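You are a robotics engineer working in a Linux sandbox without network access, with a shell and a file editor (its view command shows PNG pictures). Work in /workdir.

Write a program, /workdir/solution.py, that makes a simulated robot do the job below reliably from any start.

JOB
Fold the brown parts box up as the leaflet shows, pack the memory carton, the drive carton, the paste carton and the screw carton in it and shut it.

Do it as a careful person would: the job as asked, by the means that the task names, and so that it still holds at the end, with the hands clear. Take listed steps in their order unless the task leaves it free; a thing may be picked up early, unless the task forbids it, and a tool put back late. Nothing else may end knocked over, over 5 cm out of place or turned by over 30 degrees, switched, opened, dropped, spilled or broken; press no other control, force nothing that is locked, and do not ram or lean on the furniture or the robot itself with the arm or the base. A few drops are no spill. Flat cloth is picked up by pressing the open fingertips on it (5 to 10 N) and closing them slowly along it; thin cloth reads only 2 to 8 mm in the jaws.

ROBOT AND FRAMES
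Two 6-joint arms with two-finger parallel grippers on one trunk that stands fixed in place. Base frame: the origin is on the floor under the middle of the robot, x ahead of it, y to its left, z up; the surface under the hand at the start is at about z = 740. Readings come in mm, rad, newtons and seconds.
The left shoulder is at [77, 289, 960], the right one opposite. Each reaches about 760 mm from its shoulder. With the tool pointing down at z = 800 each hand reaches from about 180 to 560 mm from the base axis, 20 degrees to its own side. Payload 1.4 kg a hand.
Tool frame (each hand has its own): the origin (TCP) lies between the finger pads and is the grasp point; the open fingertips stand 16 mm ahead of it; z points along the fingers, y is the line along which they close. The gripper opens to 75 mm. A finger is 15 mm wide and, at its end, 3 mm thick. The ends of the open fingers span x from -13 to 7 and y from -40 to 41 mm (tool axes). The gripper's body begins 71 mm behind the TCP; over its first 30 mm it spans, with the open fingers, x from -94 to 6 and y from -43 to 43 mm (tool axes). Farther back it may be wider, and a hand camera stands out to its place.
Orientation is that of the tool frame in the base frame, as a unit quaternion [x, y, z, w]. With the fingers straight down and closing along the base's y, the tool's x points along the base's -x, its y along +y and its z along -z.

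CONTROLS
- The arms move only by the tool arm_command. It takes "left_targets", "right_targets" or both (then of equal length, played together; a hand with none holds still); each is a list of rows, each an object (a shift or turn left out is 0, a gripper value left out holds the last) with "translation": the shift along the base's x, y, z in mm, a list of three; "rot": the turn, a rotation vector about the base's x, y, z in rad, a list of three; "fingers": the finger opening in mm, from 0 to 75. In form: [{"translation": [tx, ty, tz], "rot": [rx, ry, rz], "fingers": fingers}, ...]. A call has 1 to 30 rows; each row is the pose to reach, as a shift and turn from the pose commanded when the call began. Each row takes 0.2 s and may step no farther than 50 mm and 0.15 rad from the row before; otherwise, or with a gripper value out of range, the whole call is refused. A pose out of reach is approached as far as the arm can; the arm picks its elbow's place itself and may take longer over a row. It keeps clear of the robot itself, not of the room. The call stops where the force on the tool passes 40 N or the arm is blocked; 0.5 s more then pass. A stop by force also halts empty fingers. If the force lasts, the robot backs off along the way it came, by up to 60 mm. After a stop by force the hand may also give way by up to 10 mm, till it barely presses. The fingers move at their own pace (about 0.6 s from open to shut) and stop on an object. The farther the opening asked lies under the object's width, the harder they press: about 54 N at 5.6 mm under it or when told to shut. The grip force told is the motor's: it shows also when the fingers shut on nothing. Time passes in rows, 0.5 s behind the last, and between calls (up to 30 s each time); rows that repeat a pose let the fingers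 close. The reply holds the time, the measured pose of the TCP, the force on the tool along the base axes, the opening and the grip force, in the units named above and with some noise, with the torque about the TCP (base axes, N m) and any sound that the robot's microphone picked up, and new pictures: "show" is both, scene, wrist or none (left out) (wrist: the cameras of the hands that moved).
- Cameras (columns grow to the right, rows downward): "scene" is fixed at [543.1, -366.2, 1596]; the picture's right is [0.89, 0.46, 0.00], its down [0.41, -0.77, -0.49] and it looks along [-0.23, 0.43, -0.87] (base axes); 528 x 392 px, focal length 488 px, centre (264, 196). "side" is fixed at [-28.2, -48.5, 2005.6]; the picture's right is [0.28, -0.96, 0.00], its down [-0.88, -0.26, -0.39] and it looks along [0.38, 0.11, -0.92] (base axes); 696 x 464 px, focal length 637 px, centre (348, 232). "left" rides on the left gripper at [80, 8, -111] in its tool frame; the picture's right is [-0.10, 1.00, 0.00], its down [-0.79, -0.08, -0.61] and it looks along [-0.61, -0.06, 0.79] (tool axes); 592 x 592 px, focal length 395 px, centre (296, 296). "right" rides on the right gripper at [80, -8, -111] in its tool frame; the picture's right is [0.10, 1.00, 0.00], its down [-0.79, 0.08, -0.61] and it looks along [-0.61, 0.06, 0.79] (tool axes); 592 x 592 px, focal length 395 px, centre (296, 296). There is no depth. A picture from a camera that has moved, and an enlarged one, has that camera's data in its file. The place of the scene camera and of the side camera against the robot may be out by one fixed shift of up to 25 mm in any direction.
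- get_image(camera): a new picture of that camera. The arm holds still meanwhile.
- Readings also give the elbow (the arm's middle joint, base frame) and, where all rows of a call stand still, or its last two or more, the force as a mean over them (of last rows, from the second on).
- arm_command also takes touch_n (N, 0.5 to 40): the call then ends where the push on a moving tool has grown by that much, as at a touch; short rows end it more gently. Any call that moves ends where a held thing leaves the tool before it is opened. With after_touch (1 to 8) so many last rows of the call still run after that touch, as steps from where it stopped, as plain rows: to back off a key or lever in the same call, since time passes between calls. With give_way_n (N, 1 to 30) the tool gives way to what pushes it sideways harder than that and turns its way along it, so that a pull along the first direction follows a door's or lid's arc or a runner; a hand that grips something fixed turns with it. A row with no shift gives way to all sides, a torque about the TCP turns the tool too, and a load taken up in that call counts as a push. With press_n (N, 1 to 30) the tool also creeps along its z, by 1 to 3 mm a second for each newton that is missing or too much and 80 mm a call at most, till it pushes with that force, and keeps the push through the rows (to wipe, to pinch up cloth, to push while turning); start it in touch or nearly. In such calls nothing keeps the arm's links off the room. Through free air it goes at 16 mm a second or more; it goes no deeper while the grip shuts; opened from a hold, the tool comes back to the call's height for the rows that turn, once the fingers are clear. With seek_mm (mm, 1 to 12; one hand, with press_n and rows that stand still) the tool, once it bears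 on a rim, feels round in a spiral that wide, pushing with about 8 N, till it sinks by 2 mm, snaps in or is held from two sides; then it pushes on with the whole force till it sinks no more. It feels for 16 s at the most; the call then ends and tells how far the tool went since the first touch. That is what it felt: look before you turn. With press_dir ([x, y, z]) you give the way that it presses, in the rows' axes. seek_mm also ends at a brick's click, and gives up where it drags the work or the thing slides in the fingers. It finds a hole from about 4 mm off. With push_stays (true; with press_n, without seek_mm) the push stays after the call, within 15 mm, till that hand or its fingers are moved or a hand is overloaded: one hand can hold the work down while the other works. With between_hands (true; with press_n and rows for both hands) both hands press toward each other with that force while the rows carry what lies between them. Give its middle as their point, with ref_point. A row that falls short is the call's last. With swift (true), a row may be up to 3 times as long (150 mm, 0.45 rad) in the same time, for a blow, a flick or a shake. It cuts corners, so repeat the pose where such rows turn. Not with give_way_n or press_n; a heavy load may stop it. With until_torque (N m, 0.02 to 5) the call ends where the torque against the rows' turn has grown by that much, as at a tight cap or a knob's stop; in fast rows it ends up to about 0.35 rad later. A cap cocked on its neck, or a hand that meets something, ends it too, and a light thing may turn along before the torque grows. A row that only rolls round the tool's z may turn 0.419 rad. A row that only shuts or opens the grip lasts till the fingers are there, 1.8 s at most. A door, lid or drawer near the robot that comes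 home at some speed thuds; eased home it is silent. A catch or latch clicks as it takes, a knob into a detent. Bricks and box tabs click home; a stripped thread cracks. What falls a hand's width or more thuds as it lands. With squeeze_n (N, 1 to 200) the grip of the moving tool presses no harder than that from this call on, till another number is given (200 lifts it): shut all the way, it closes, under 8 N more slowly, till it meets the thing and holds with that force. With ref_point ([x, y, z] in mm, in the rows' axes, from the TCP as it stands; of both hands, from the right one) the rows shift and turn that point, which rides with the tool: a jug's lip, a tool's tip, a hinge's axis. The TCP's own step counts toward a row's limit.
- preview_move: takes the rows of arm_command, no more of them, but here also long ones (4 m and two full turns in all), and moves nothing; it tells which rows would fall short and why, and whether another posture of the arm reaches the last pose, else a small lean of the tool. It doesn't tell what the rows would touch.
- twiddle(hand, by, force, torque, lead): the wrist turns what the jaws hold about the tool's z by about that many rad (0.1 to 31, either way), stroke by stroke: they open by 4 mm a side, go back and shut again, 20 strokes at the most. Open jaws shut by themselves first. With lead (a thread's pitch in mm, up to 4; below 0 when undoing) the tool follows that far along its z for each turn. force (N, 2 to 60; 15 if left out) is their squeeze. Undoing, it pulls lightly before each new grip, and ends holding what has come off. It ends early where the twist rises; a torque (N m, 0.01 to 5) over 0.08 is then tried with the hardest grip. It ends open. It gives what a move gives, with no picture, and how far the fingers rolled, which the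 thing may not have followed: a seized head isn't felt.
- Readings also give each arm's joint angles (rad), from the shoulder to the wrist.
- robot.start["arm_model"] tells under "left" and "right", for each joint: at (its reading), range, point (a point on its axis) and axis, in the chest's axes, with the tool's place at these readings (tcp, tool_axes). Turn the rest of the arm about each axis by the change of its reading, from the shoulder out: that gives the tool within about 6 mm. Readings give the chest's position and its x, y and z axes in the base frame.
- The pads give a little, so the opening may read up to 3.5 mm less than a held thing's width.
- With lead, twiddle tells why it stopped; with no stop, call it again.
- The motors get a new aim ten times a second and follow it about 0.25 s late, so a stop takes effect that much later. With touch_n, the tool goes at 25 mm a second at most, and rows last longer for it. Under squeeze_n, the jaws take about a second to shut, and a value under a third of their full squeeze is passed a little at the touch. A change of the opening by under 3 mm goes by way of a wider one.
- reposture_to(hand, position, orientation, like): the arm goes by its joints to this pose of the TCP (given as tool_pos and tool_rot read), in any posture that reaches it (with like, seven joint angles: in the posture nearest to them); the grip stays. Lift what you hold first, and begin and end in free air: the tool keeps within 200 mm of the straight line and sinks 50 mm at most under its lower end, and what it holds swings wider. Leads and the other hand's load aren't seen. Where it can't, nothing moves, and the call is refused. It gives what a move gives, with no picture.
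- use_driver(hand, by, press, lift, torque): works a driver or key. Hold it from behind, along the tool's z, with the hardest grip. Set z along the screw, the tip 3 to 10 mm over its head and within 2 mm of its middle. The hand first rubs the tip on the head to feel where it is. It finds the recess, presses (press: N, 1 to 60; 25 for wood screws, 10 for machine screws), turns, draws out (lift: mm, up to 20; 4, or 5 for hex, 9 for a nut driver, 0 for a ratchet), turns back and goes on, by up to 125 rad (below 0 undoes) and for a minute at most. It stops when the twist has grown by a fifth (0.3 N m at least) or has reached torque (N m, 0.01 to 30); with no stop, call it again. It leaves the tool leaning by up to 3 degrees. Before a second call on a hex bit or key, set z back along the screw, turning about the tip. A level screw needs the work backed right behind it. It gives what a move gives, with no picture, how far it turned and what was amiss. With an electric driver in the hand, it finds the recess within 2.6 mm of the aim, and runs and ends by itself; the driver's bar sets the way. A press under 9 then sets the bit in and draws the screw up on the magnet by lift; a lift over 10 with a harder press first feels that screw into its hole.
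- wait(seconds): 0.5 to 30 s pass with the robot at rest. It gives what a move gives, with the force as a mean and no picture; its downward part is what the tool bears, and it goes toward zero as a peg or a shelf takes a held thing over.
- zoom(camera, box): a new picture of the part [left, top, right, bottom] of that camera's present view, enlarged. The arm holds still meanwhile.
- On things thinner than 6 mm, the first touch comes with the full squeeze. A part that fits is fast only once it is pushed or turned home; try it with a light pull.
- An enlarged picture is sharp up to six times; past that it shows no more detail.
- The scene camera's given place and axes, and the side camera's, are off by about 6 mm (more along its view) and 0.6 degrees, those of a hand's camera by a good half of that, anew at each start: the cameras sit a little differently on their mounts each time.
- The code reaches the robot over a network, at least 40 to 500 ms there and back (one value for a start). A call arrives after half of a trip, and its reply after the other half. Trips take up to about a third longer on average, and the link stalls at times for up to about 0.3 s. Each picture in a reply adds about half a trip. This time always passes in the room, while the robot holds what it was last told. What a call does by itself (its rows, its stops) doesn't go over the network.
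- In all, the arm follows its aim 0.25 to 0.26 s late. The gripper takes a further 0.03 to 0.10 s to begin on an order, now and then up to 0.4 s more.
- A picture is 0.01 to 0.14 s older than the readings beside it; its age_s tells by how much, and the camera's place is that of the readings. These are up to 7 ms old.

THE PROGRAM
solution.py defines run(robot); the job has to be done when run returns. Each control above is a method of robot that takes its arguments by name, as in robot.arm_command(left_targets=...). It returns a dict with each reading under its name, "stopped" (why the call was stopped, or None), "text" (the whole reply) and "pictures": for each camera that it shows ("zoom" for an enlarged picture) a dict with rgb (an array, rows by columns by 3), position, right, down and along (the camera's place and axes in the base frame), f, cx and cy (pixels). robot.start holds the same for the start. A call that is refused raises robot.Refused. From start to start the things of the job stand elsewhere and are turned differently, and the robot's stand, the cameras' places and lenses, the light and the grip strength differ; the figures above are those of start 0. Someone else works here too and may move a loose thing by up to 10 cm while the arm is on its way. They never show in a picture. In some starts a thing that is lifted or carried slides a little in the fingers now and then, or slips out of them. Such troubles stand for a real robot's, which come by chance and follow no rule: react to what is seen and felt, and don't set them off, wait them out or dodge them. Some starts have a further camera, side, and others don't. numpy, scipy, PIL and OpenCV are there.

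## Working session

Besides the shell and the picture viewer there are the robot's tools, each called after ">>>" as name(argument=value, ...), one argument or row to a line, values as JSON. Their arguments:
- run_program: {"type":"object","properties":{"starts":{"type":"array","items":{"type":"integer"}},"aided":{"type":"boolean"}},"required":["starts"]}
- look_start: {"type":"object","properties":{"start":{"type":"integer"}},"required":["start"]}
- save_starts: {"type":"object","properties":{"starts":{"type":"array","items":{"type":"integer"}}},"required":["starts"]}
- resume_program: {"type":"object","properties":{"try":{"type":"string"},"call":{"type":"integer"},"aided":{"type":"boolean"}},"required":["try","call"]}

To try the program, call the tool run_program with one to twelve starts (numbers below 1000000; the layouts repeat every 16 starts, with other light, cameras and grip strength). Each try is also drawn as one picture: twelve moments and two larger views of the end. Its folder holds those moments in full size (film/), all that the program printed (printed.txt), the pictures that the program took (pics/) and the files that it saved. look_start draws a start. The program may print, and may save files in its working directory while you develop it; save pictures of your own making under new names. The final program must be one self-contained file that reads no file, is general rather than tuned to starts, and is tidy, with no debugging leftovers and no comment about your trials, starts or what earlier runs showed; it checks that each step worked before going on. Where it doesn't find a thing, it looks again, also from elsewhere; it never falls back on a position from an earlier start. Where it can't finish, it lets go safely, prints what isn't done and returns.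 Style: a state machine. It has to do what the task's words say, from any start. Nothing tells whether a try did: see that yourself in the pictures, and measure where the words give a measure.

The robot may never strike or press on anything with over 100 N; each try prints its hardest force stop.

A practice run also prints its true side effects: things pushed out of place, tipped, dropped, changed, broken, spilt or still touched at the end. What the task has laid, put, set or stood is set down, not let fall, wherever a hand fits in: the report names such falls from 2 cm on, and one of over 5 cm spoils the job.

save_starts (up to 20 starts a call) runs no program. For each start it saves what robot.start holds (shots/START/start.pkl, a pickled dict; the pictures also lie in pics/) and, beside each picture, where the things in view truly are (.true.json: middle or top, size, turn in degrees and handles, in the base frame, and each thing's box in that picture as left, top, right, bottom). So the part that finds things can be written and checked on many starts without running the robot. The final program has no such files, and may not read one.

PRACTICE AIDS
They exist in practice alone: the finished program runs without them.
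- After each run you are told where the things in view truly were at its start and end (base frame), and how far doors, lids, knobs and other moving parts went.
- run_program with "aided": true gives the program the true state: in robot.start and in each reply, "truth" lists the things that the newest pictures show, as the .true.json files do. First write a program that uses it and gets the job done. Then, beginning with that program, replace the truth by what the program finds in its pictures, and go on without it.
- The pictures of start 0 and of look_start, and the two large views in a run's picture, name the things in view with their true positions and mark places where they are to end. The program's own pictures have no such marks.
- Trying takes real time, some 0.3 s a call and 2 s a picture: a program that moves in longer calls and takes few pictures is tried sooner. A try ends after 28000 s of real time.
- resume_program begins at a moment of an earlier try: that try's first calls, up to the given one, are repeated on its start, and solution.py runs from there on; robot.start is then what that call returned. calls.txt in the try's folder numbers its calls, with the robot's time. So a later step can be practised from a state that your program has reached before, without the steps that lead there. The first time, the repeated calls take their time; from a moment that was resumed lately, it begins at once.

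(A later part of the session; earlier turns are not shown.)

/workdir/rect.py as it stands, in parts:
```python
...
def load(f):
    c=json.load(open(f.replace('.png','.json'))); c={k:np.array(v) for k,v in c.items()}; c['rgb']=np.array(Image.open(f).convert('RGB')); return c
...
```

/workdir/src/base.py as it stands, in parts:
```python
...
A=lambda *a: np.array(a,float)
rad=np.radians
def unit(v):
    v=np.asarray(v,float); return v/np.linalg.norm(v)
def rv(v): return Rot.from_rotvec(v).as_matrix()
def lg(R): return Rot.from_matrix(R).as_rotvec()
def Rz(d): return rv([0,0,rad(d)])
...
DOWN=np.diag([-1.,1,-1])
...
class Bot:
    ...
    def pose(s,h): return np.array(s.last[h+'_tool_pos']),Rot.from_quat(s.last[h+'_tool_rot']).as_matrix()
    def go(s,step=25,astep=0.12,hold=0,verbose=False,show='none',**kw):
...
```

View /workdir/pics/o.png

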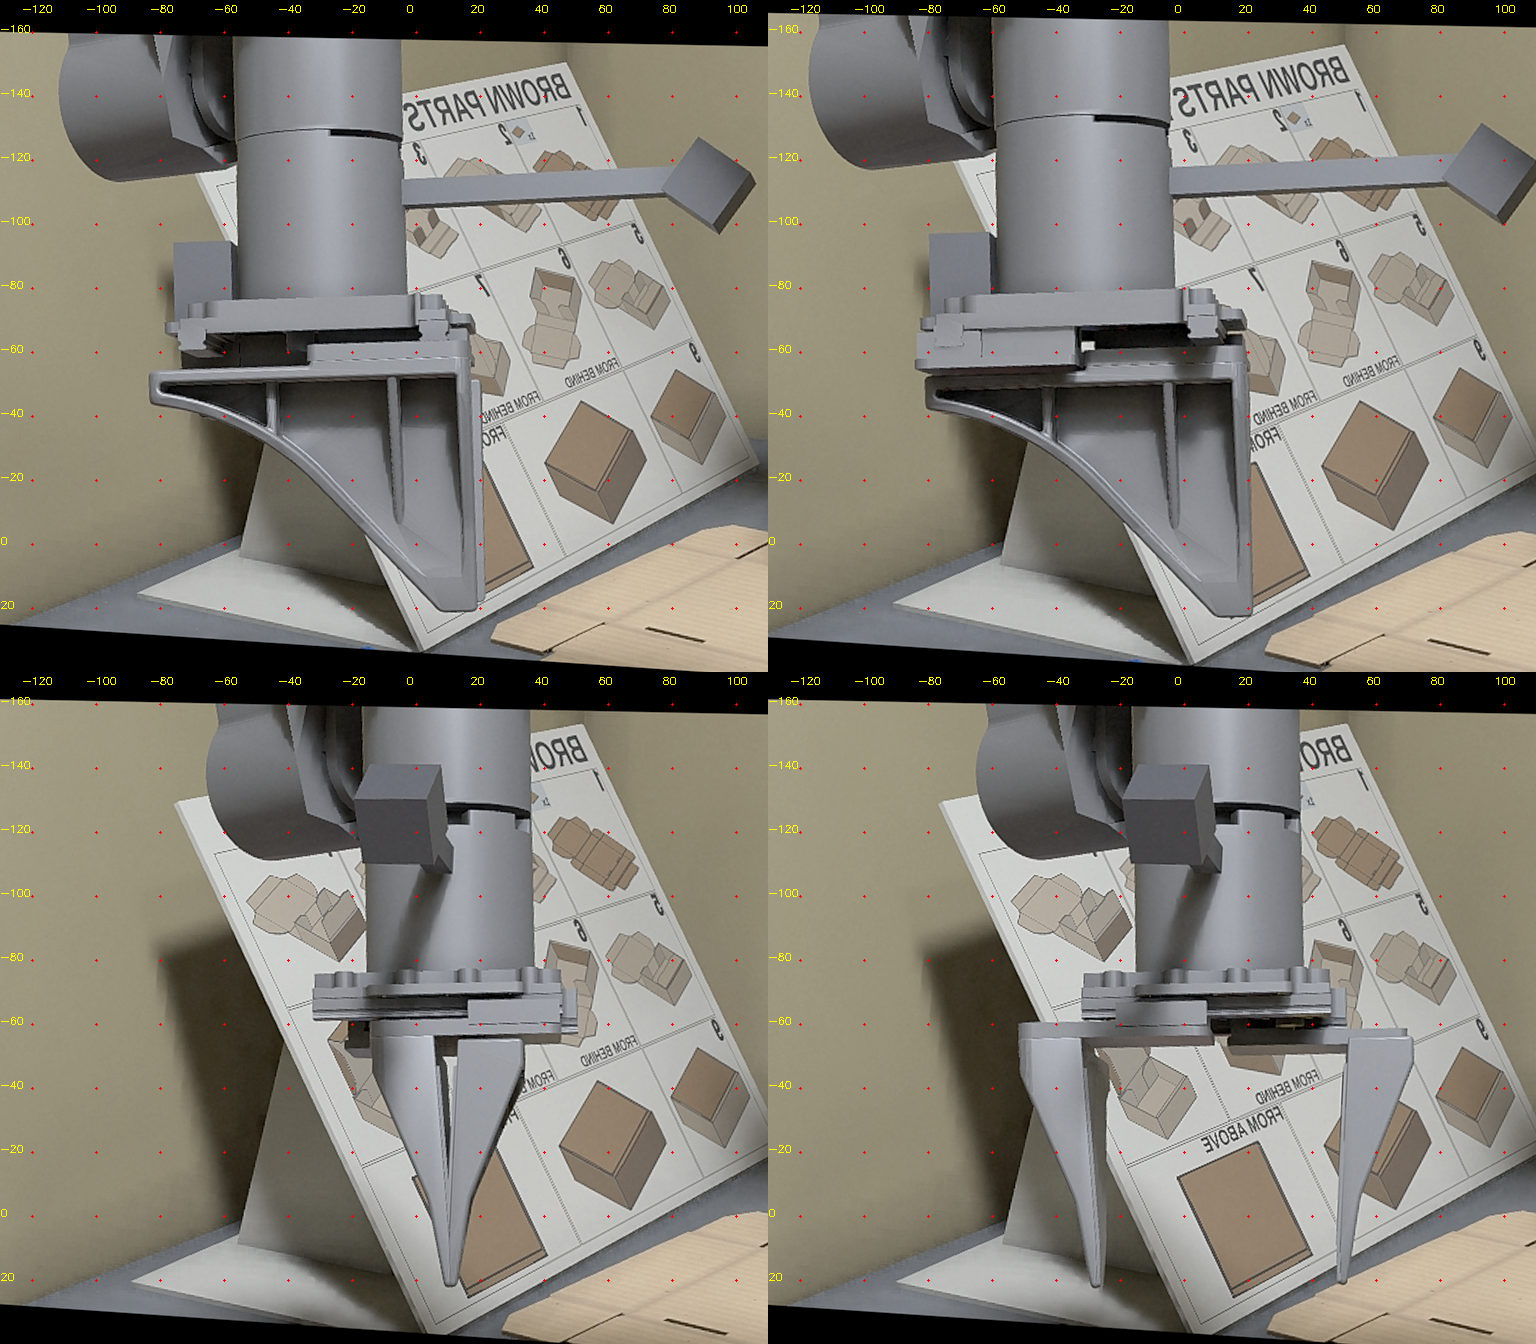

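```bash
cd /workdir; cat > src/kin.py <<'EOF'
J6=[0,1,3,4,5,6]
def axrot(a,t):
    K=np.array([[0,-a[2],a[1]],[a[2],0,-a[0]],[-a[1],a[0],0]]); return np.eye(3)+np.sin(t)*K+(1-np.cos(t))*K@K
class Kin:
    def __init__(s,start,h):
        m=start['arm_model'][h]; c=A(0,0,960)
        s.at=np.array(m['at'])[J6]; s.lim=np.array(m['range'])[J6]
        s.pt=np.array(m['point'])[J6]+c; s.ax=np.array([unit(a) for a in np.array(m['axis'])[J6]])
        s.tcp=np.array(m['tcp'])+c
        R=Rot.from_quat(start[h+'_tool_rot']).as_matrix(); M=np.array(m['tool_axes'])
        s.R=Rot.from_matrix(M.T).as_matrix()
    def fk(s,q,full=False):
        R=np.eye(3);t=np.zeros(3);P=[];X=[]
        for p,a,d in zip(s.pt,s.ax,q-s.at):
            P.append(R@p+t);X.append(R@a)
            Q=axrot(a,d); t=t+R@(p-Q@p); R=R@Q
        return (R@s.tcp+t,R@s.R,np.array(P),np.array(X)) if full else (R@s.tcp+t,R@s.R)
    def ik(s,p,R,q=None):
        q=(s.at if q is None else q).copy()
        for i in range(60):
            p0,R0,P,X=s.fk(q,True)
            e=np.r_[p-p0,200*cv2.Rodrigues(R@R0.T)[0].ravel()]
            if np.abs(e).max()<.05: break
            Jm=np.r_[np.cross(X,p0-P).T,200*X.T]
            d=np.linalg.solve(Jm.T@Jm+30*np.eye(6),Jm.T@e); q=np.clip(q+d*min(1,.4/np.abs(d).max()),s.lim[:,0],s.lim[:,1])
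        return q,np.linalg.norm(e)
EOF
cat > src/flat.py <<'EOF'
HALF=[(0,-172.7),(29,-172.7),(31,-175.8),(63,-175.8),(65,-172.7),(80.5,-172.7),(82.5,-127.5),(82.5,-120.5),(86.7,-120.5),(86.7,-71.5),None,(89.5,-68),(89.5,-126),(123.5,-126),(134,-105),(134,-68),(135.5,-68),(135.5,68),(134,68),(134,104),(123.5,125),(89.5,125),(89.5,68),None,(86.7,71.5),(86.7,121),(81.5,121),(81.5,128),(92,130.5),(101,138),(113,153),(122.5,173),(122.5,231),(81.5,246),(81.5,253),(76.5,253),(65.5,294),(0,294),None,(29,-62),(65.5,-62),(65.5,-66.5),(29,-66.5),(29,-62)]
def flat_samples(step=4):
    P=[];N=[];I=[]
    for k,(a,b) in enumerate(zip(HALF[:-1],HALF[1:])):
        if a is None or b is None: continue
        a=np.array(a,float);b=np.array(b,float);L=np.linalg.norm(b-a)
        if L<8: continue
        t=(b-a)/L
        for s in np.linspace(3,L-3,max(2,int(L/step))):
            for m in(1,-1):
                P.append([m*(a+t*s)[0],(a+t*s)[1],3]);N.append([m*t[1],-t[0],0]);I.append(k)
    return np.array(P),np.array(N),np.array(I)
def project(c,P):
    d=np.asarray(P,float)-c['position']; z=d@c['along']
    return np.stack([c['cx']-.5+c['f']*(d@c['right'])/z, c['cy']-.5+c['f']*(d@c['down'])/z],-1),z
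def brownness(rgb):
    f=cv2.GaussianBlur(rgb.astype(np.float32),(0,0),.7)
    return f[...,0]-f[...,2],(f[...,0]-f[...,2])/(f[...,0]+f[...,2]+20)
def fit_flat(c,p,R,ranges=(40,30,20,12,8,5,4),dbg=None):
    P0,N,I=flat_samples(); B,Bn=brownness(c['rgb']); H,W=B.shape
    for rg in ranges:
        cam=R.T@(c['position']-p); P=P0.copy(); P[((cam-P)*N).sum(1)>0,2]=0
        q,z=project(c,P@R.T+p); T=np.cross(N,[0,0,1]); t=project(c,(P+T)@R.T+p)[0]-q; n=np.c_[t[:,1],-t[:,0]]; n/=np.linalg.norm(n,axis=1)[:,None]
        n*=np.sign(((project(c,(P+N)@R.T+p)[0]-q)*n).sum(1))[:,None]
        ok=(z>30)&(q[:,0]>3)&(q[:,0]<W-4)&(q[:,1]>3)&(q[:,1]<H-4)
        ss=np.arange(-rg-1,rg+1.1,.5); g=(q[:,None]+ss[None,:,None]*n[:,None]).astype(np.float32)
        v=cv2.remap(Bn,g[...,0],g[...,1],cv2.INTER_LINEAR,borderMode=cv2.BORDER_REPLICATE); d=v[:,:-4]-v[:,4:]; ss=ss[2:-2]
        k=(d*(1-.4*np.abs(ss)/rg)).argmax(1); ok&=d[np.arange(len(k)),k]>.06
        tg=q+n*ss[k][:,None]
        def f(x): return np.r_[((project(c,P[ok]@(rv(x[3:]/200)@R).T+p+x[:3])[0]-tg[ok])*n[ok]).sum(1),x*.02]
        x=least_squares(f,np.zeros(6),loss='cauchy',f_scale=rg/6).x; res=f(x)[:-6]
        p=p+x[:3];R=rv(x[3:]/200)@R
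    if dbg is not None:
        im=c['rgb'].copy()
        for a in project(c,P@R.T+p)[0][z>30]: cv2.circle(im,(int(a[0]),int(a[1])),1,(0,255,0))
        dbg.append(im)
    return p,R,(np.abs(res)<1.5).sum(),(I[ok],res*z[ok]/c['f'])
EOF
cat > src/e1.py <<'EOF'
def run(robot):
    b=Bot(robot); b.cams=robot.start['pictures']; rng=np.random.default_rng(0)
    V=[]
    for h in('left','right'):
        K=Kin(robot.start,h); n=0
        while n<22:
            R=rv(np.r_[rng.normal(0,.3,2),0])@Rz(rng.uniform(-70,50) if h=='left' else rng.uniform(-20,100))@DOWN
            p=A(rng.uniform(330,470),rng.uniform(30,200),rng.uniform(820,900))
            q,e=K.ik(p,R)
            if e>.5 or np.minimum(q-K.lim[:,0],K.lim[:,1]-q).min()<.2 or R[2,2]>-.75: continue
            P=K.fk(q,True)[2]
            if P[:,1].max()>330 or P[:,0].max()>540: continue
            r=b.go(**{h:(p,R,75)},hold=1,show='wrist',step=40); V.append((h,r)); n+=1
            if 'out of reach' in r['text']: b.cmd[h]=b.pose(h)
        b.go(**{h:(A(260,330 if h=='left' else -330,950),DOWN)})
    pickle.dump((robot.start,V),open('g.pkl','wb'))
    print('.'*2000)
EOF
cat src/base.py src/kin.py src/e1.py > solution.py
```

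```text
(no output)
```

>>> run_program(
  starts=[14,2],
)

```text
start 14: the program ran to its end; ended at 124 s after 46 calls; force stops 0; side effects: none; picture: runs/006_start14/film.png
truly, at the start (base frame, mm): brown parts box middle [393.0, 107.0, 741.0], turned 16.0 degrees; memory carton middle [365.0, -139.0, 749.0], turned -69.0 degrees; brown parts box inside top [392.0, 108.0, 743.0], turned 16.0 degrees; drive carton middle [461.0, -161.0, 749.0], turned -144.0 degrees; paste carton middle [653.0, -88.0, 750.0], turned -156.0 degrees; screw carton middle [567.0, -104.0, 750.0], turned 167.0 degrees; yellow tray middle [355.0, -280.0, 752.0], turned -90.0 degrees; brown parts box left side middle [286.0, 75.0, 741.0], turned to 0.0 degrees (shut 90.0, open 0.0); brown parts box left back ear middle [259.0, 167.0, 741.0], turned to 0.0 degrees (shut 90.0, open 0.0); brown parts box back wall middle [365.0, 199.0, 741.0], turned to -0.0 degrees (shut 90.0, open 0.0); cracked fan middle [465.0, -285.0, 747.0], turned -82.0 degrees; thumb screw middle [333.0, -390.0, 789.0], turned -90.0 degrees; brown parts box inner wall middle [436.0, -39.0, 741.0], turned to -0.0 degrees (shut 90.0, open 0.0); brown parts box left front ear middle [314.0, -18.0, 741.0], turned to -0.0 degrees (shut 90.0, open 0.0); thumb screw middle [417.0, -390.0, 789.0], turned -90.0 degrees; brown parts box front wall middle [420.0, 14.0, 741.0], turned to -0.0 degrees (shut 90.0, open 0.0)
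truly, at the end (base frame, mm): brown parts box middle [393.0, 107.0, 741.0], turned 16.0 degrees; memory carton middle [365.0, -139.0, 749.0], turned -69.0 degrees; brown parts box inside top [392.0, 108.0, 743.0], turned 16.0 degrees; drive carton middle [461.0, -161.0, 749.0], turned -144.0 degrees; paste carton middle [653.0, -88.0, 750.0], turned -156.0 degrees; screw carton middle [567.0, -104.0, 750.0], turned 167.0 degrees; thumb screw middle [333.0, -390.0, 789.0], turned -90.0 degrees; brown parts box lid flap middle [315.0, 369.0, 741.0], turned to 0.0 degrees (shut 90.0, open 0.0); brown parts box left lid wing middle [242.0, 261.0, 741.0], turned to 0.0 degrees (shut 90.0, open 0.0); brown parts box lid middle [340.0, 286.0, 741.0], turned to -0.0 degrees (shut 90.0, open 0.0); thumb screw middle [417.0, -390.0, 789.0], turned -90.0 degrees; yellow tray middle [355.0, -280.0, 752.0], turned -90.0 degrees; black fan middle [375.0, -434.0, 775.0], turned -90.0 degrees; red shroud middle [375.0, -470.0, 787.0], turned -90.0 degrees; graphics card middle [371.0, -467.0, 766.0], turned -90.0 degrees; brown parts box left back ear middle [259.0, 167.0, 741.0], turned to 0.0 degrees (shut 90.0, open 0.0)
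truly, parts that move: brown parts box left side turns from 90 (shut) to 0 (open) degrees: 0 at the start, 0 to 0 on the way, 0 at the end; brown parts box left back ear turns from 90 (shut) to 0 (open) degrees: 0 at the start, 0 to 0 on the way, 0 at the end; brown parts box back wall turns from 90 (shut) to 0 (open) degrees: -0 at the start, -0 to -0 on the way, -0 at the end; brown parts box inner wall turns from 90 (shut) to 0 (open) degrees: -0 at the start, -0 to -0 on the way, -0 at the end; brown parts box left front ear turns from 90 (shut) to 0 (open) degrees: -0 at the start, -0 to -0 on the way, -0 at the end; brown parts box front wall turns from 90 (shut) to 0 (open) degrees: -0 at the start, -0 to -0 on the way, -0 at the end; brown parts box lid turns from 90 (shut) to 0 (open) degrees: -0 at the start, -0 to -0 on the way, -0 at the end; brown parts box left lid wing turns from 90 (shut) to 0 (open) degrees: 0 at the start, 0 to 0 on the way, 0 at the end
[-6.1, -4.1, -0.8] g 75.0
112.7 r p [438.8  31.5 865.7] err [ 0.6 -1.1  0.6] [-0.2  0.2  0.7] F [-2.5, -0.5, -2.1] g 75.0
114.7 r p [407.1  80.9 859.3] err [0.2 1.  2.8] [ 0.3 -0.2 -0.3] F [-6.2, -4.9, -0.7] g 75.0
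117.8 r p [384.5  58.  852.4] err [ 0.8 -0.   2. ] [0.3 0.1 0.3] F [-0.6, -2.0, 0.8] g 75.0
119.8 r p [370.   40.1 825.8] err [ 2.7 -1.2  2.5] [-0.4 -0.4 -0.1] F [-4.3, -3.1, 0.4] g 75.0
123.8 r p [ 260.  -335.   951.5] err [ 0.  -5.   1.5] [-0.5  0.  -0.1] F [2.3, 0.6, -0.5] g 75.0
................................................................................................................................................................................................................................................................................................................................................................................................................................................................................................................................................................................................................................................................................................................................................................................................................................................................................................................................................................................................................................................................................................................................................................................................................................................................................................................................................................................................................................................................................................................................................................................................................................................................................................................................................................................................................................................................................................................................................................................................................................................................................

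start 2: the program ran to its end; ended at 124 s after 46 calls; force stops 0; side effects: none; picture: runs/006_start2/film.png
truly, at the start (base frame, mm): brown parts box middle [378.0, 143.0, 741.0], turned 19.0 degrees; memory carton middle [578.0, -169.0, 749.0], turned 20.0 degrees; brown parts box inside top [377.0, 144.0, 743.0], turned 19.0 degrees; drive carton middle [388.0, -111.0, 749.0], turned 96.0 degrees; paste carton middle [465.0, -85.0, 750.0], turned -100.0 degrees; screw carton middle [533.0, -63.0, 750.0], turned 158.0 degrees; brown parts box left side middle [273.0, 106.0, 741.0], turned to -0.0 degrees (shut 90.0, open 0.0); brown parts box left front ear middle [305.0, 14.0, 741.0], turned to -0.0 degrees (shut 90.0, open 0.0); yellow tray middle [355.0, -280.0, 752.0], turned -90.0 degrees; brown parts box front wall middle [409.0, 52.0, 741.0], turned to -0.0 degrees (shut 90.0, open 0.0); brown parts box wall top middle [419.0, 26.0, 741.0], turned to -0.0 degrees (shut 90.0, open 0.0); brown parts box inner wall middle [428.0, 0.0, 741.0], turned to -0.0 degrees (shut 90.0, open 0.0); brown parts box left back ear middle [241.0, 197.0, 741.0], turned to 0.0 degrees (shut 90.0, open 0.0); cracked fan middle [465.0, -285.0, 747.0], turned -82.0 degrees; brown parts box back wall middle [346.0, 234.0, 741.0], turned to -0.0 degrees (shut 90.0, open 0.0); thumb screw middle [417.0, -390.0, 789.0], turned -90.0 degrees
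truly, at the end (base frame, mm): brown parts box middle [378.0, 143.0, 741.0], turned 19.0 degrees; memory carton middle [578.0, -169.0, 749.0], turned 20.0 degrees; brown parts box inside top [377.0, 144.0, 743.0], turned 19.0 degrees; drive carton middle [388.0, -111.0, 749.0], turned 96.0 degrees; paste carton middle [465.0, -85.0, 750.0], turned -100.0 degrees; screw carton middle [533.0, -63.0, 750.0], turned 158.0 degrees; thumb screw middle [333.0, -390.0, 789.0], turned -90.0 degrees; brown parts box lid middle [316.0, 320.0, 741.0], turned to -0.0 degrees (shut 90.0, open 0.0); brown parts box left lid wing middle [220.0, 289.0, 741.0], turned to 0.0 degrees (shut 90.0, open 0.0); brown parts box lid flap middle [287.0, 401.0, 741.0], turned to 0.0 degrees (shut 90.0, open 0.0); thumb screw middle [417.0, -390.0, 789.0], turned -90.0 degrees; yellow tray middle [355.0, -280.0, 752.0], turned -90.0 degrees; black fan middle [375.0, -434.0, 775.0], turned -90.0 degrees; red shroud middle [375.0, -470.0, 787.0], turned -90.0 degrees; brown parts box back wall middle [346.0, 234.0, 741.0], turned to -0.0 degrees (shut 90.0, open 0.0); brown parts box left back ear middle [241.0, 197.0, 741.0], turned to 0.0 degrees (shut 90.0, open 0.0)
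truly, parts that move: brown parts box left side turns from 90 (shut) to 0 (open) degrees: -0 at the start, -0 to -0 on the way, -0 at the end; brown parts box left front ear turns from 90 (shut) to 0 (open) degrees: -0 at the start, -0 to -0 on the way, -0 at the end; brown parts box front wall turns from 90 (shut) to 0 (open) degrees: -0 at the start, -0 to -0 on the way, -0 at the end; brown parts box wall top turns from 90 (shut) to 0 (open) degrees: -0 at the start, -0 to -0 on the way, -0 at the end; brown parts box inner wall turns from 90 (shut) to 0 (open) degrees: -0 at the start, -0 to -0 on the way, -0 at the end; brown parts box left back ear turns from 90 (shut) to 0 (open) degrees: 0 at the start, 0 to 0 on the way, 0 at the end; brown parts box back wall turns from 90 (shut) to 0 (open) degrees: -0 at the start, -0 to -0 on the way, -0 at the end; brown parts box right side turns from 90 (shut) to 0 (open) degrees: -0 at the start, -0 to -0 on the way, -0 at the end
F [-5.4, -2.7, 1.1] g 74.9
113.3 r p [435.5  30.2 861.6] err [-2.7 -2.4 -3.5] [-0.5  0.6  1.1] F [5.0, 3.3, -1.2] g 74.9
115.3 r p [404.8  80.  856.5] err [-2.1  0.1 -0. ] [-0.1  0.   0. ] F [-5.3, -5.0, -0.3] g 74.9
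118.3 r p [384.1  57.3 850.1] err [ 0.4 -0.7 -0.3] [0.1 0.7 0.3] F [2.2, 3.7, 0.4] g 74.9
120.3 r p [368.7  39.6 823.5] err [ 1.4 -1.7  0.2] [-0.2 -0.1  0. ] F [0.6, -0.2, 1.5] g 74.9
124.3 r p [ 259.2 -332.8  947.7] err [-0.8 -2.8 -2.3] [-0.6  0.6 -0. ] F [0.1, -0.2, -2.1] g 74.9
................................................................................................................................................................................................................................................................................................................................................................................................................................................................................................................................................................................................................................................................................................................................................................................................................................................................................................................................................................................................................................................................................................................................................................................................................................................................................................................................................................................................................................................................................................................................................................................................................................................................................................................................................................................................................................................................................................................................................................................................................................................................................
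```

```bash
cd /workdir; cat > an1.py <<'EOF'
for f in ('base','kin','flat'): exec(open(f'src/{f}.py').read())
from PIL import Image
import collections
ALL={}
E=collections.defaultdict(list)
for d,bp,yaw in (('runs/006_start14',A(393,107,740),16.4),('runs/006_start2',A(378,143,740),19.3)):
    st,V=pickle.load(open(d+'/g.pkl','rb')); dbg=[]; ALL[d]=(st,[])
    for h,r in V:
        c=r['pictures'][h]
        p,R,n,(I,res)=fit_flat(c,bp,Rz(yaw),dbg=dbg)
        for i,x in zip(I,res): E[i].append(x)
        C=Rz(yaw)@R.T; tp=np.array(r[h+'_tool_pos']); tt=C@(tp-p)+bp
        ALL[d][1].append((h,r,p,R,n))
        if d[-1]=='4':print(h,n,tp,tt-tp,np.degrees(lg(C)))
pickle.dump(ALL,open('fits.pkl','wb'))
print({(HALF[i],HALF[i+1]):round(float(np.median(E[i])),1) for i in sorted(E)})
Image.fromarray(np.vstack([np.hstack(dbg[r*4:r*4+4]) for r in (0,7)])).resize((1600,800)).save('pics/o.png')
EOF
python3 an1.py
```

```text
left 216 [331.2 167.5 893.9] [ 1.9 16.4  2.2] [4.7 4.5 0.1]
left 193 [354.2 178.1 862.9] [ 0.7  1.  -0.2] [ 1.4  6.6 -0.3]
left 191 [430.  119.1 846.1] [-2.1 15.7 -2.4] [4.3 5.8 0.1]
left 153 [378.5 126.3 843.8] [-0.5  7.1 -2.5] [3.  6.1 0.2]
left 173 [443.   69.7 824. ] [ 1.1 13.9 -0.9] [ 3.5  6.  -0.4]
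left 170 [410.3  80.8 871.6] [ 2.9 20.9 -8.6] [5.  5.2 0.3]
left 141 [389.8 133.  900.9] [ 0.9 11.9  0.7] [4.4 4.5 0.2]
left 135 [460.9  49.  878.7] [-3.1 11.9 -7.2] [4.9 5.9 0.5]
left 147 [334.6 152.5 819.9] [-2.8 15.   4.2] [1.4 3.8 0.1]
left 100 [339.2 173.2 824.8] [-1.   7.7 -0.1] [ 2.5  4.9 -0.4]
left 229 [369.1 130.4 862.7] [ 0.  19.9 -2.9] [4.9 4.9 0.4]
left 197 [387.3 170.6 869.8] [-3.8 11.5 -8.7] [3.5 6.2 0.4]
left 171 [419.   73.1 876.4] [ 2.4 19.6 -4.4] [5.1 5.  0.2]
left 174 [337.7  95.7 852.3] [ 0.5 10.3 -2.8] [4.3 5.5 0.2]
left 72 [423.5 151.8 832.1] [-11.3 -52.2   6.3] [20.2  3.  16. ]
left 182 [410.9  64.6 861.6] [-0.2 15.7 -3.1] [4.5 5.6 0. ]
left 112 [408.3  32.1 879.6] [  2.9  15.1 -18. ] [4.4 5.  0.3]
left 168 [356.9 143.2 835.9] [ 6.4 16.3  3.2] [5.1 3.7 0.6]
left 102 [340.2 115.1 877.9] [-21.3 -39.5  83.4] [ 2.2 16.7  0.7]
left 175 [431.6  44.1 852.7] [ 1.2 20.4  0.5] [5.4 4.6 0.1]
left 94 [417.1 114.1 832.7] [ 10.1   7.3 -25.1] [ 3.   3.4 -1.5]
left 167 [393.6 114.6 883.6] [ 0.  10.5 -3.8] [4.5 4.4 0.8]
right 157 [379.   60.6 853.2] [ 2.4 -7.1 -0.1] [-1.1  0.4 -4.1]
right 162 [391.1  96.3 837.5] [-1.8 -7.3 -2.8] [ 1.   0.9 -3.1]
right 188 [418.9  91.5 863. ] [-0.5 -8.7 -1.2] [-0.2  0.8 -3.8]
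right 217 [365.5  57.  874.7] [-1.6 -6.7 -3.6] [ 1.   1.1 -2.9]
right 234 [356.8  49.9 861.7] [ 0.1 -4.4 -1.5] [ 0.1 -0.2 -4. ]
right 171 [404.7  62.6 823.6] [-3.2 -5.2 -1.8] [ 1.1  0.7 -3.1]
right 165 [370.5  78.5 850.1] [-0.9 -5.4 -2. ] [ 0.5  0.4 -3.7]
right 156 [331.8 112.7 835.3] [-1.1 -4.  -2.3] [ 0.3  0.1 -3.6]
right 158 [361.1 137.8 846.7] [ 0.9 -7.9 -5.3] [ 1.3 -0.3 -3.3]
right 193 [350.1  63.3 854.1] [-2.3 -4.5 -3.6] [ 1.2  0.5 -2.7]
right 182 [374.6  68.7 874. ] [-1.5 -5.7 -4.6] [ 1.4 -0.4 -3.4]
right 165 [383.2 108.9 836.6] [-1.6 -4.8 -3.7] [ 0.8  0.4 -3.1]
right 176 [345.  127.6 880.8] [-1.9 -5.  -5.1] [-0.6  0.6 -4.1]
right 163 [348.7 142.1 825.7] [-0.3 -6.7 -3.3] [ 0.3  0.5 -3.7]
right 193 [353.5  67.1 856. ] [ 0.5 -5.1 -2. ] [-0.2  0.2 -3.8]
right 166 [366.  158.9 880.3] [-3.2 -6.2 -3.4] [-0.3  1.5 -3.5]
right 176 [412.7  64.9 868.5] [-6.3 -6.8 -4.8] [ 1.6  0.7 -2.3]
right 171 [465.9  89.  857.4] [-1.9 -7.4 -2.4] [ 0.6  1.2 -2.6]
right 183 [438.8  31.5 865.7] [-3.9 -5.1 -0.6] [ 0.6  1.3 -2.9]
right 183 [407.1  80.9 859.3] [ 0.1 -5.7  0.1] [-0.6  1.2 -3.6]
right 150 [384.5  58.  852.4] [-0.4 -3.5 -3.1] [ 1.7 -0.6 -3.2]
right 137 [370.   40.1 825.8] [ 0.8 -3.  -0.4] [ 0.  -0.6 -3.8]
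{((0, -172.7), (29, -172.7)): 0.0, ((31, -175.8), (63, -175.8)): 0.0, ((65, -172.7), (80.5, -172.7)): 0.0, ((80.5, -172.7), (82.5, -127.5)): -0.1, ((86.7, -120.5), (86.7, -71.5)): -1.0, ((89.5, -68), (89.5, -126)): 0.0, ((89.5, -126), (123.5, -126)): -0.6, ((123.5, -126), (134, -105)): -0.0, ((134, -105), (134, -68)): 0.3, ((135.5, -68), (135.5, 68)): 0.0, ((134, 68), (134, 104)): 0.0, ((134, 104), (123.5, 125)): -0.0, ((123.5, 125), (89.5, 125)): -0.3, ((89.5, 125), (89.5, 68)): -0.2, ((86.7, 71.5), (86.7, 121)): -0.3, ((81.5, 128), (92, 130.5)): -0.7, ((92, 130.5), (101, 138)): -0.5, ((101, 138), (113, 153)): -0.2, ((113, 153), (122.5, 173)): -0.0, ((122.5, 173), (122.5, 231)): 0.0, ((122.5, 231), (81.5, 246)): -0.1, ((76.5, 253), (65.5, 294)): 0.0, ((65.5, 294), (0, 294)): 0.0, ((29, -62), (65.5, -62)): -0.0, ((65.5, -66.5), (29, -66.5)): -0.2}
```

View /workdir/pics/o.png

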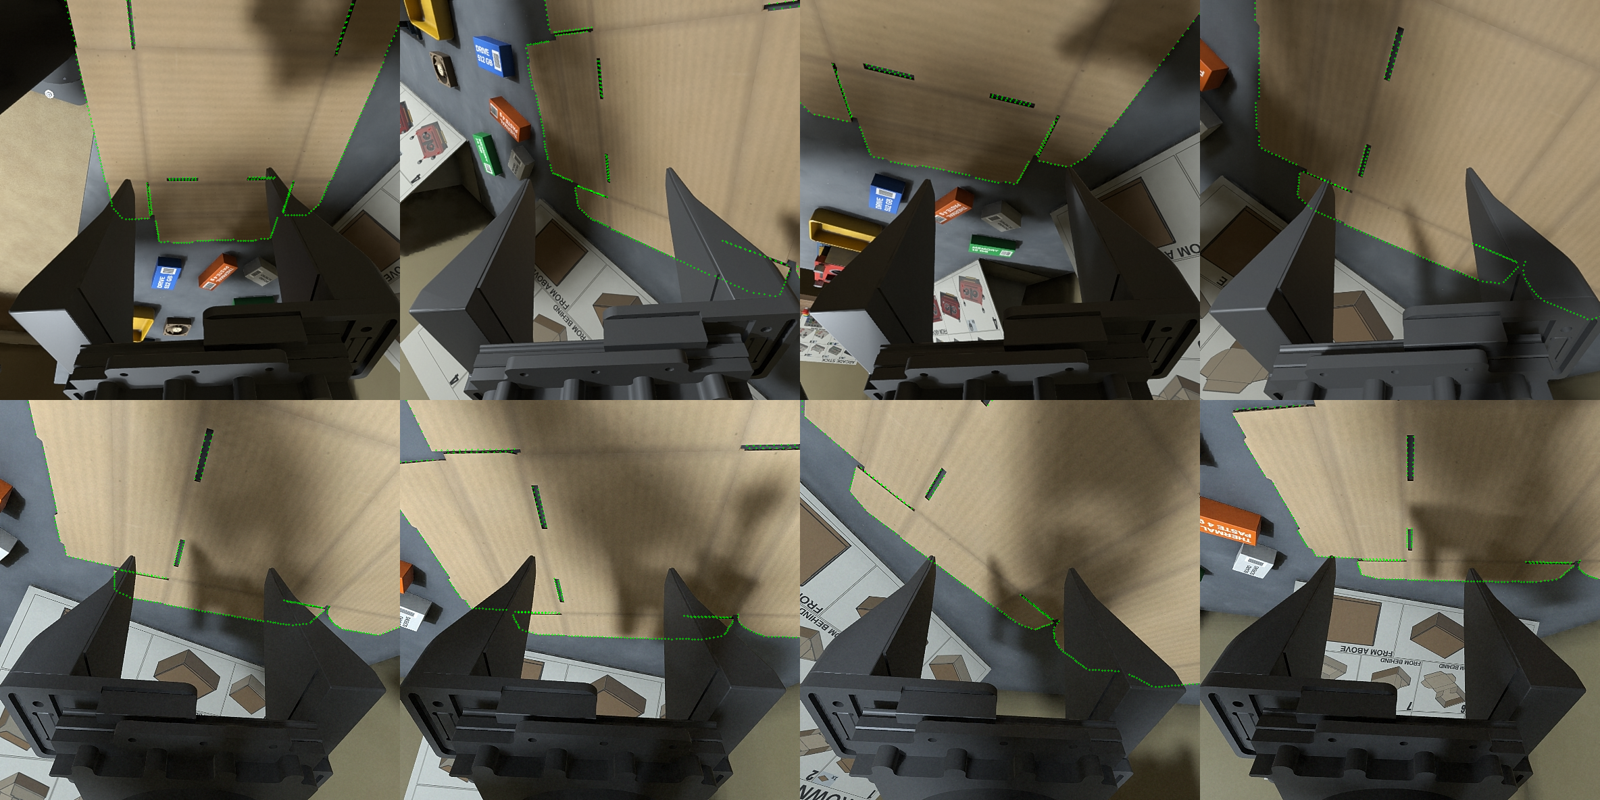

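```bash
cd /workdir; cat > an2.py <<'EOF'
for f in ('base','kin','flat'): exec(open(f'src/{f}.py').read())
ALL=pickle.load(open('fits.pkl','rb'))
for d,bp,yaw in (('runs/006_start14',A(393,107,740),16.4),('runs/006_start2',A(378,143,740),19.3)):
  st,F=ALL[d]
  for hand in('left','right'):
    K=Kin(st,hand); D=[]; qp=K.at
    for h,r,p,R,n in F:
        if h!=hand: continue
        q=np.array(r[h+'_joint angles'])[J6]; sg=np.sign(q-qp); qp=q
        if n<130: continue
        C=Rz(yaw)@R.T; tp=np.array(r[h+'_tool_pos']); tR=Rot.from_quat(r[h+'_tool_rot']).as_matrix()
        D.append((q,tp,tR,C@(tp-p)+bp,C@tR,sg))
    print(d,hand,'fk err',np.abs([K.fk(q)[0]-tp for q,tp,*_ in D]).max(0),np.degrees(np.abs([lg(K.fk(q)[1]@tR.T) for q,tp,tR,*_ in D]).max(0)))
    for mode in(0,1):
        def f(x,raw=False):
            o=[]
            for q,tp,tR,p,R,sg in D:
                a,Ra=K.fk(q); b,Rb=K.fk(q+rad(x[:6])-mode*rad(x[12:18])*sg)
                pp=tp+b-a+Rb@x[6:9]; RR=Rb@Ra.T@tR@rv(rad(x[9:12]))
                o.append(np.r_[p-pp,np.degrees(lg(R@RR.T))*2])
            return np.array(o) if raw else np.r_[np.ravel(o),x[:6]/5,x[6:9]/3,x[9:12]/.4,x[12:]]
        x=least_squares(f,np.zeros(18),loss='soft_l1').x
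        print('  ',x[:6],x[6:9],x[9:12],np.round(x[12:],2).tolist(),'res',np.median(np.abs(f(x,True)),0)*1.5,np.abs(f(x,True)).max(0))
EOF
python3 an2.py
```

```text
runs/006_start14 left fk err [0.5 0.4 0.6] [0.1 0.2 0.2]
   [-1.4  3.4 -5.8  7.9  1.2 -1.3] [ 2.9 -1.5  5.9] [-0.1  1.   0. ] [0.0, 0.0, 0.0, 0.0, 0.0, 0.0] res [3.6 1.9 3.7 1.1 2.5 0.6] [7.8 5.8 4.9 2.6 3.6 0.9]
   [-1.5  3.6 -5.8  8.   1.3 -1.3] [ 1.6 -2.9  5.2] [-0.1  0.7  0. ] [0.34, 0.16, -0.09, 0.32, 0.15, -0.32] res [1.7 2.4 2.1 1.2 2.2 0.5] [4.8 7.  4.4 2.6 3.4 1.9]
runs/006_start14 right fk err [0.6 0.8 0.7] [0.1 0.1 0.1]
   [-0.5 -0.5  1.8 -1.2  0.1  3.1] [ 2.3 -0.8 -2.5] [ 0.1 -0.   0. ] [0.0, 0.0, 0.0, 0.0, 0.0, 0.0] res [1.1 0.9 0.9 0.8 0.5 1. ] [3.5 3.7 2.8 1.8 1.4 1.5]
   [-0.5 -0.5  1.9 -1.3  0.1  3.1] [ 1.9 -0.9 -2.9] [ 0.1 -0.   0. ] [0.07, 0.09, 0.12, 0.02, 0.14, 0.19] res [0.9 0.9 0.9 0.6 0.3 0.6] [3.3 3.9 3.  1.5 1.6 1.4]
runs/006_start2 left fk err [0.6 0.5 0.5] [0.1 0.1 0.1]
   [ 0.4 -1.7  4.1 -6.2 -0.8  2.1] [ 3.8  1.3 -5.2] [-0.1 -0.3 -0. ] [0.0, 0.0, 0.0, 0.0, 0.0, 0.0] res [1.3 2.3 1.9 0.8 1.1 0.5] [3.9 3.5 5.8 2.6 2.6 3.6]
   [ 0.5 -2.   4.4 -6.3 -0.8  2.3] [ 3.   2.1 -4.6] [-0.1 -0.3 -0. ] [0.03, -0.09, 0.17, -0.02, 0.05, 0.08] res [1.7 1.4 1.8 0.8 0.8 0.5] [4.7 4.9 5.5 2.5 2.4 3.4]
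runs/006_start2 right fk err [0.4 0.5 0.6] [0.1 0.2 0.1]
   [-0.2 -0.2  1.9 -1.9 -0.7 -0.8] [ 0.5  0.4 -4.3] [ 0.1 -0.5 -0. ] [0.0, 0.0, 0.0, 0.0, 0.0, 0.0] res [0.9 1.  0.8 0.6 0.7 0.9] [1.9 5.3 5.1 1.3 2.1 1.5]
   [-0.2 -0.3  2.3 -2.2 -0.8 -0.7] [-0.1 -0.1 -4.8] [ 0.3 -0.5 -0. ] [0.05, 0.03, 0.05, -0.16, 0.08, 0.24] res [0.8 0.8 0.9 0.6 0.8 0.4] [2.  4.7 5.  1.3 1.9 1.5]
```

```bash
cd /workdir; sed -i 's/return p,R,(np.abs(res)<1.5).sum(),(I\[ok\],res\*z\[ok\]\/c\[.f.\])/g=np.abs(res)<1.5; return p,R,g.sum(),(P[ok][g],tg[ok][g],n[ok][g])/' src/flat.py; cat > an1.py <<'EOF'
for f in ('base','kin','flat'): exec(open(f'src/{f}.py').read())
ALL={}
for d,bp,yaw in (('runs/006_start14',A(393,107,740),16.4),('runs/006_start2',A(378,143,740),19.3)):
    st,V=pickle.load(open(d+'/g.pkl','rb')); ALL[d]=(st,[])
    for h,r in V:
        ALL[d][1].append((h,r,*fit_flat(r['pictures'][h],bp,Rz(yaw),ranges=(40,30,20,12,12,8,8,5,4,4))))
pickle.dump(ALL,open('fits.pkl','wb'))
EOF
python3 an1.py; cat > an2.py <<'EOF'
for f in ('base','kin','flat'): exec(open(f'src/{f}.py').read())
ALL=pickle.load(open('fits.pkl','rb'))
for d,bp,yaw in (('runs/006_start14',A(393,107,740),16.4),('runs/006_start2',A(378,143,740),19.3)):
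  st,F=ALL[d]
  for hand in('left','right'):
    K=Kin(st,hand); D=[]; qp=K.at
    for h,r,p,R,n,(P,tg,nn) in F:
        if h!=hand: continue
        q=np.array(r[h+'_joint angles'])[J6]; sg=np.sign(q-qp); qp=q
        if n<130: continue
        C=Rz(yaw)@R.T; tp=np.array(r[h+'_tool_pos']); tR=Rot.from_quat(r[h+'_tool_rot']).as_matrix()
        c=r['pictures'][h]; W=P@R.T+p
        g=lambda x:((project(c,(W-tp-x[:3])@rv(rad(x[3:]))+tp)[0]-tg)*nn).sum(1)
        Jm=np.array([(g(e*.01)-g(e*0))/.01 for e in np.eye(6)]).T
        cov=np.linalg.inv(Jm.T@Jm)*4+np.diag([.3]*3+[.07]*3)**2
        a,Ra,PP,X=K.fk(q,True)
        ms=[(1,(PP[1]+PP[2])/2,1.2),(2,(PP[2]+PP[3])/2,.9),(3,PP[4],.45),(4,PP[5],.35),(5,a+Ra@[-44,0,-80],.6)]
        tau=np.array([sum(m*np.cross(c_-PP[j],[0,0,-9.8e-3])@X[j] for k,c_,m in ms if k>=j) for j in range(6)])
        D.append((q,tp,tR,C@(tp-p)+bp,C@tR,sg,np.linalg.cholesky(np.linalg.inv(cov)).T,a,Ra,tau))
    print(d,hand,len(D))
    S=dict(j=[5]*6,tp=[3]*3,tr=[.4]*3,bl=[1]*6,wp=[30]*3,wr=[5]*3,gr=[1]*6,js=[3]*6,TR=[5]*3,TP=[20]*3)
    for use in(['j'],['j','wp'],['wp','wr'],['j','wp','bl'],['j','wp','gr'],['j','wp','js'],['j','wp','gr','bl'],['j','wp','wr','bl','gr','js']):
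        use=use+['tp','tr']
        def un(x):
            o={k:np.zeros(len(v)) for k,v in S.items()};i=0
            for k in use: o[k]=x[i:i+len(S[k])]*S[k]; i+=len(S[k])
            return o
        def f(x,raw=False):
            o=[];m=un(x)
            for q,tp,tR,p,R,sg,L,a,Ra,tau in D:
                b,Rb=K.fk(q+rad(m['j']-m['bl']*sg+m['gr']*tau+m['js']*(q-K.at)))
                pp=tp+b-a+Rb@m['tp']+m['wp']; RR=rv(rad(m['wr']))@Rb@Ra.T@tR@rv(rad(m['tr']))
                e=np.r_[p-pp,np.degrees(lg(R@RR.T))]; o.append(e if raw else L@e)
            return np.array(o) if raw else np.r_[np.ravel(o),x]
        s=least_squares(f,np.zeros(sum(len(S[k]) for k in use)),loss='soft_l1',max_nfev=15);m=un(s.x)
        print('  %4d'%s.cost,*[f'{k}{m[k]}' for k in use],'res',np.median(np.abs(f(s.x,True)),0)*1.5)
EOF
python3 an2.py
```

```text
runs/006_start14 left 18
   348 j[-1.1  3.3 -5.2  7.5  1.7 -0.9] tp[ 1.7 -0.9  3.9] tr[0.4 1.  0. ] res [3.3 3.2 3.5 0.7 1.  0.3]
   130 j[0.4 0.4 0.4 5.6 1.1 0.4] wp[26.6  1.9 -3.7] tp[ 3.6 -1.  -4.2] tr[0.  0.3 0. ] res [1.5 1.8 1.1 0.3 0.5 0.2]
   466 wp[ 6.3 14.1  1.8] wr[ 4.3  4.8 -0.6] tp[ 7.4 -1.5  2.7] tr[-0.1  0.6 -0.8] res [2.2 3.  4.  0.8 0.7 0.2]
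   113 j[ 0.4  0.5 -0.9  6.9  1.3  0.4] wp[23.9  2.8 -6.6] bl[ 0.1 -0.   0.1  0.2  0.2 -0.1] tp[ 3.5 -1.7 -2.3] tr[0.1 0.3 0. ] res [0.7 1.5 0.9 0.2 0.5 0.3]
   253 j[-0.3  1.2  0.6  3.7  1.3 -0.4] wp[22.7 -4.1 11.1] gr[-0.   0.   0.3  0.1 -0.  -0. ] tp[ 0.1 -0.2 -0.1] tr[-0.  0.  0.] res [1.8 3.5 1.6 0.4 0.4 0.4]
   112 j[0.2 0.4 0.3 5.5 1.1 0.4] wp[25.7  1.5 -3. ] js[-0.3 -0.5 -0.8 -1.2 -0.6  0.1] tp[ 3.6 -1.1 -1.3] tr[-0.   0.3  0. ] res [1.2 1.8 1.3 0.3 0.4 0.1]
   212 j[ 0.6  1.5 -1.2  5.1  0.7  0.8] wp[29.   3.8  5.5] gr[ 0.  -0.1  0.4  0.4  0.2 -0. ] bl[ 0.2 -0.   0.1  0.   0.2 -0.1] tp[ 0.8 -0.8 -0.7] tr[0.  0.1 0. ] res [3.9 1.3 2.3 0.6 1.2 0.3]
   128 j[-0.   0.8 -0.1  3.4  0.7  0.7] wp[21.6  1.2  4.2] wr[ 0.9  0.6 -0.5] bl[ 0.2  0.   0.  -0.   0.  -0.1] gr[ 0.  -0.   0.3  0.2  0.  -0. ] js[-0.2 -0.6 -0.7 -0.8 -0.3  0.2] tp[ 0.8 -0.3 -0.3] tr[-0.   0.1 -0. ] res [1.3 1.8 1.4 0.3 0.4 0.2]
runs/006_start14 right 22
   170 j[-0.6 -0.   1.1 -0.8  0.1  3. ] tp[ 2.6 -1.3 -3.4] tr[0.1 0.1 0. ] res [1.1 0.9 1.2 0.4 0.4 0.4]
   173 j[-0.2 -0.1  1.1 -0.9  0.1  3.3] wp[ 2.9 -1.8 -0.7] tp[ 2.9 -1.5 -3.9] tr[0.2 0.1 0. ] res [1.4 1.  0.9 0.3 0.4 0.4]
   175 wp[ 2.2 -4.3 -5.8] wr[-0.2 -0.3 -0.8] tp[ 2.1  0.5 -4.2] tr[-0.2  0.3  3. ] res [0.8 1.  1.2 0.3 0.2 0.4]
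   142 j[-0.4 -0.1  0.8 -0.5  0.   3.2] wp[ 1.1 -1.8 -2.2] bl[0.1 0.1 0.  0.  0.1 0.1] tp[ 1.9 -1.  -3.8] tr[0.1 0.1 0. ] res [1.1 0.7 0.9 0.3 0.3 0.3]
   156 j[-0.5 -0.8 -1.4 -0.4 -0.1  3.2] wp[ 1.3 -1.5 -2.3] gr[-0.   0.   0.5  0.1  0.5  0. ] tp[ 2.1 -1.  -2.1] tr[0.3 0.  0. ] res [1.1 0.8 1.  0.3 0.6 0.4]
   147 j[-0.   0.3  0.7 -1.  -0.1  3.3] wp[ 2.3 -2.2 -3.8] js[-0.6 -1.2 -1.1 -0.8 -0.1 -0.2] tp[ 1.6 -1.  -5. ] tr[0.3 0.1 0. ] res [0.7 0.8 1.1 0.3 0.5 0.3]
   129 j[-0.7 -0.5 -1.7 -0.6 -0.1  2.9] wp[-1.7 -1.  -0.1] gr[-0.   0.   0.5  0.2  0.3  0. ] bl[ 0.1  0.  -0.1 -0.1  0.2  0.1] tp[ 1.7 -0.8 -1.5] tr[0.2 0.1 0. ] res [0.8 0.8 0.9 0.3 0.4 0.3]
    77 j[-0.6  0.2 -0.5 -0.7 -1.3  3.7] wp[ 2.5 -2.6  5.6] wr[-0.4 -1.8  0.3] bl[ 0.1  0.  -0.1  0.   0.1 -0. ] gr[-0.   0.1  0.2  0.4  0.  -0. ] js[-0.  -0.7 -0.3  0.  -0.4 -0.2] tp[ 1.3 -1.5 -1.3] tr[0.1 0.1 0. ] res [1.  0.5 0.8 0.1 0.2 0.1]
runs/006_start2 left 16
   171 j[-0.2 -1.6  3.7 -5.6 -1.2  1.7] tp[ 3.4  0.2 -4.2] tr[-0.1 -0.3 -0. ] res [3.2 1.6 1.8 0.4 0.9 0.2]
    73 j[-1.   0.2 -0.  -4.  -1.3  0.9] wp[-15.7   0.4   0.5] tp[3.6 0.3 0.3] tr[-0.2 -0.2 -0. ] res [1.9 1.2 1.4 0.3 0.6 0.2]
   227 wp[-3.1 -5.2 -7.4] wr[-2.6 -3.4  2.1] tp[ 0.  -0.3 -6.2] tr[ 0.5 -0.1  0.3] res [1.6 0.8 3.1 0.6 0.4 0.3]
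    64 j[-0.9  0.3 -0.3 -3.9 -1.3  1. ] wp[-16.1   1.3   1.2] bl[ 0.1 -0.   0.   0.1  0.1  0. ] tp[3.5 0.3 1. ] tr[-0.2 -0.3 -0. ] res [1.5 1.7 1.5 0.3 0.6 0.2]
    52 j[-1.1 -0.8 -0.2 -4.9 -1.2  0.8] wp[-15.   -1.6   5.1] gr[-0.   0.1  0.3  0.2  0.7 -0. ] tp[2.7 0.8 2.9] tr[-0.2 -0.1 -0. ] res [1.6 1.5 0.8 0.3 0.3 0.2]
    58 j[-1.1 -0.3  1.3 -5.1 -1.2  0.8] wp[-15.1  -2.2   1.5] js[-0.1 -0.6 -1.  -0.8 -0.1  0.1] tp[2.5 0.7 0. ] tr[-0.1 -0.1 -0. ] res [2.1 1.1 0.8 0.2 0.4 0.2]
    50 j[-1.  -0.9  0.1 -5.  -1.1  0.9] wp[-14.9  -1.7   2.6] gr[-0.   0.1  0.3 -0.1  0.  -0. ] bl[ 0.1  0.   0.   0.   0.1 -0. ] tp[2.2 0.7 0.4] tr[-0.1 -0.  -0. ] res [1.5 1.2 0.7 0.3 0.3 0.2]
    36 j[-0.9 -0.5  0.5 -4.1 -1.6  1.3] wp[-16.1   1.1   4.2] wr[ 0.3 -0.8 -0.2] bl[ 0.1 -0.   0.   0.1  0.1 -0. ] gr[-0.   0.2 -0.1  0.6  0.3 -0. ] js[ 0.2 -1.5 -0.3  0.4  0.   0. ] tp[2.5 1.2 1.6] tr[-0.1 -0.1 -0. ] res [1.5 0.8 0.6 0.2 0.4 0.2]
runs/006_start2 right 19
   151 j[-0.3  0.3  0.9 -1.3 -1.  -0.8] tp[ 0.8 -0.4 -4.6] tr[ 0.3 -0.4 -0. ] res [1.8 0.8 1.2 0.4 0.7 0.4]
   139 j[-0.3  0.2 -0.1 -0.5 -1.  -0.7] wp[-1.6 -2.6 -5.4] tp[-0.4 -0.2 -4.5] tr[ 0.5 -0.2 -0. ] res [1.3 0.9 1.2 0.3 0.6 0.4]
   164 wp[-1.5 -0.5 -8.3] wr[ 0.8 -0.1 -0.6] tp[-1.2 -1.  -6.1] tr[-0.1  0.1 -1.3] res [0.8 1.1 1.9 0.2 0.4 0.6]
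   109 j[-0.3  0.4 -0.5 -0.4 -1.  -0.8] wp[-3.3 -4.  -4.9] bl[0.1 0.1 0.1 0.1 0.2 0.1] tp[-1.2  0.3 -3.8] tr[ 0.4 -0.2 -0. ] res [1.3 0.7 1.1 0.2 0.7 0.3]
   132 j[-0.4 -1.9 -1.1  0.6 -1.2 -0.9] wp[ -1.9  -0.8 -14.5] gr[ 0.   0.1  0.1  0.3  0.1 -0. ] tp[-0.9 -0.2 -4.2] tr[ 0.6 -0.2 -0. ] res [1.5 0.7 0.9 0.4 0.5 0.4]
   124 j[-0.1 -1.  -0.2  0.2 -1.1 -0.8] wp[ -1.   -0.2 -16. ] js[-0.5 -0.2 -0.8 -0.7 -0.3 -0.3] tp[-0.9 -0.2 -5.7] tr[ 0.6 -0.2 -0. ] res [1.3 0.5 1.1 0.3 0.4 0.3]
   104 j[-0.5 -1.3 -1.6  0.1 -1.1 -1. ] wp[ -4.3  -1.9 -10.1] gr[-0.   0.1  0.2  0.2  0.1  0. ] bl[0.1 0.1 0.1 0.  0.2 0.1] tp[-1.6  0.3 -3.1] tr[ 0.6 -0.2 -0. ] res [1.1 0.9 0.9 0.2 0.5 0.3]
    55 j[-0.4  0.5 -1.8 -0.4 -2.1 -0.6] wp[ 0.5 -2.1 -1.2] wr[-0.2 -1.8 -0.2] bl[ 0.1  0.1  0.   0.1  0.1 -0. ] gr[ 0.  -0.   0.5  0.2  0.   0. ] js[ 0.   0.3 -0.2  0.4 -0.4 -0.2] tp[-1.8 -0.4 -3.6] tr[ 0.2 -0.1 -0. ] res [1.  0.8 0.5 0.1 0.3 0.1]
```

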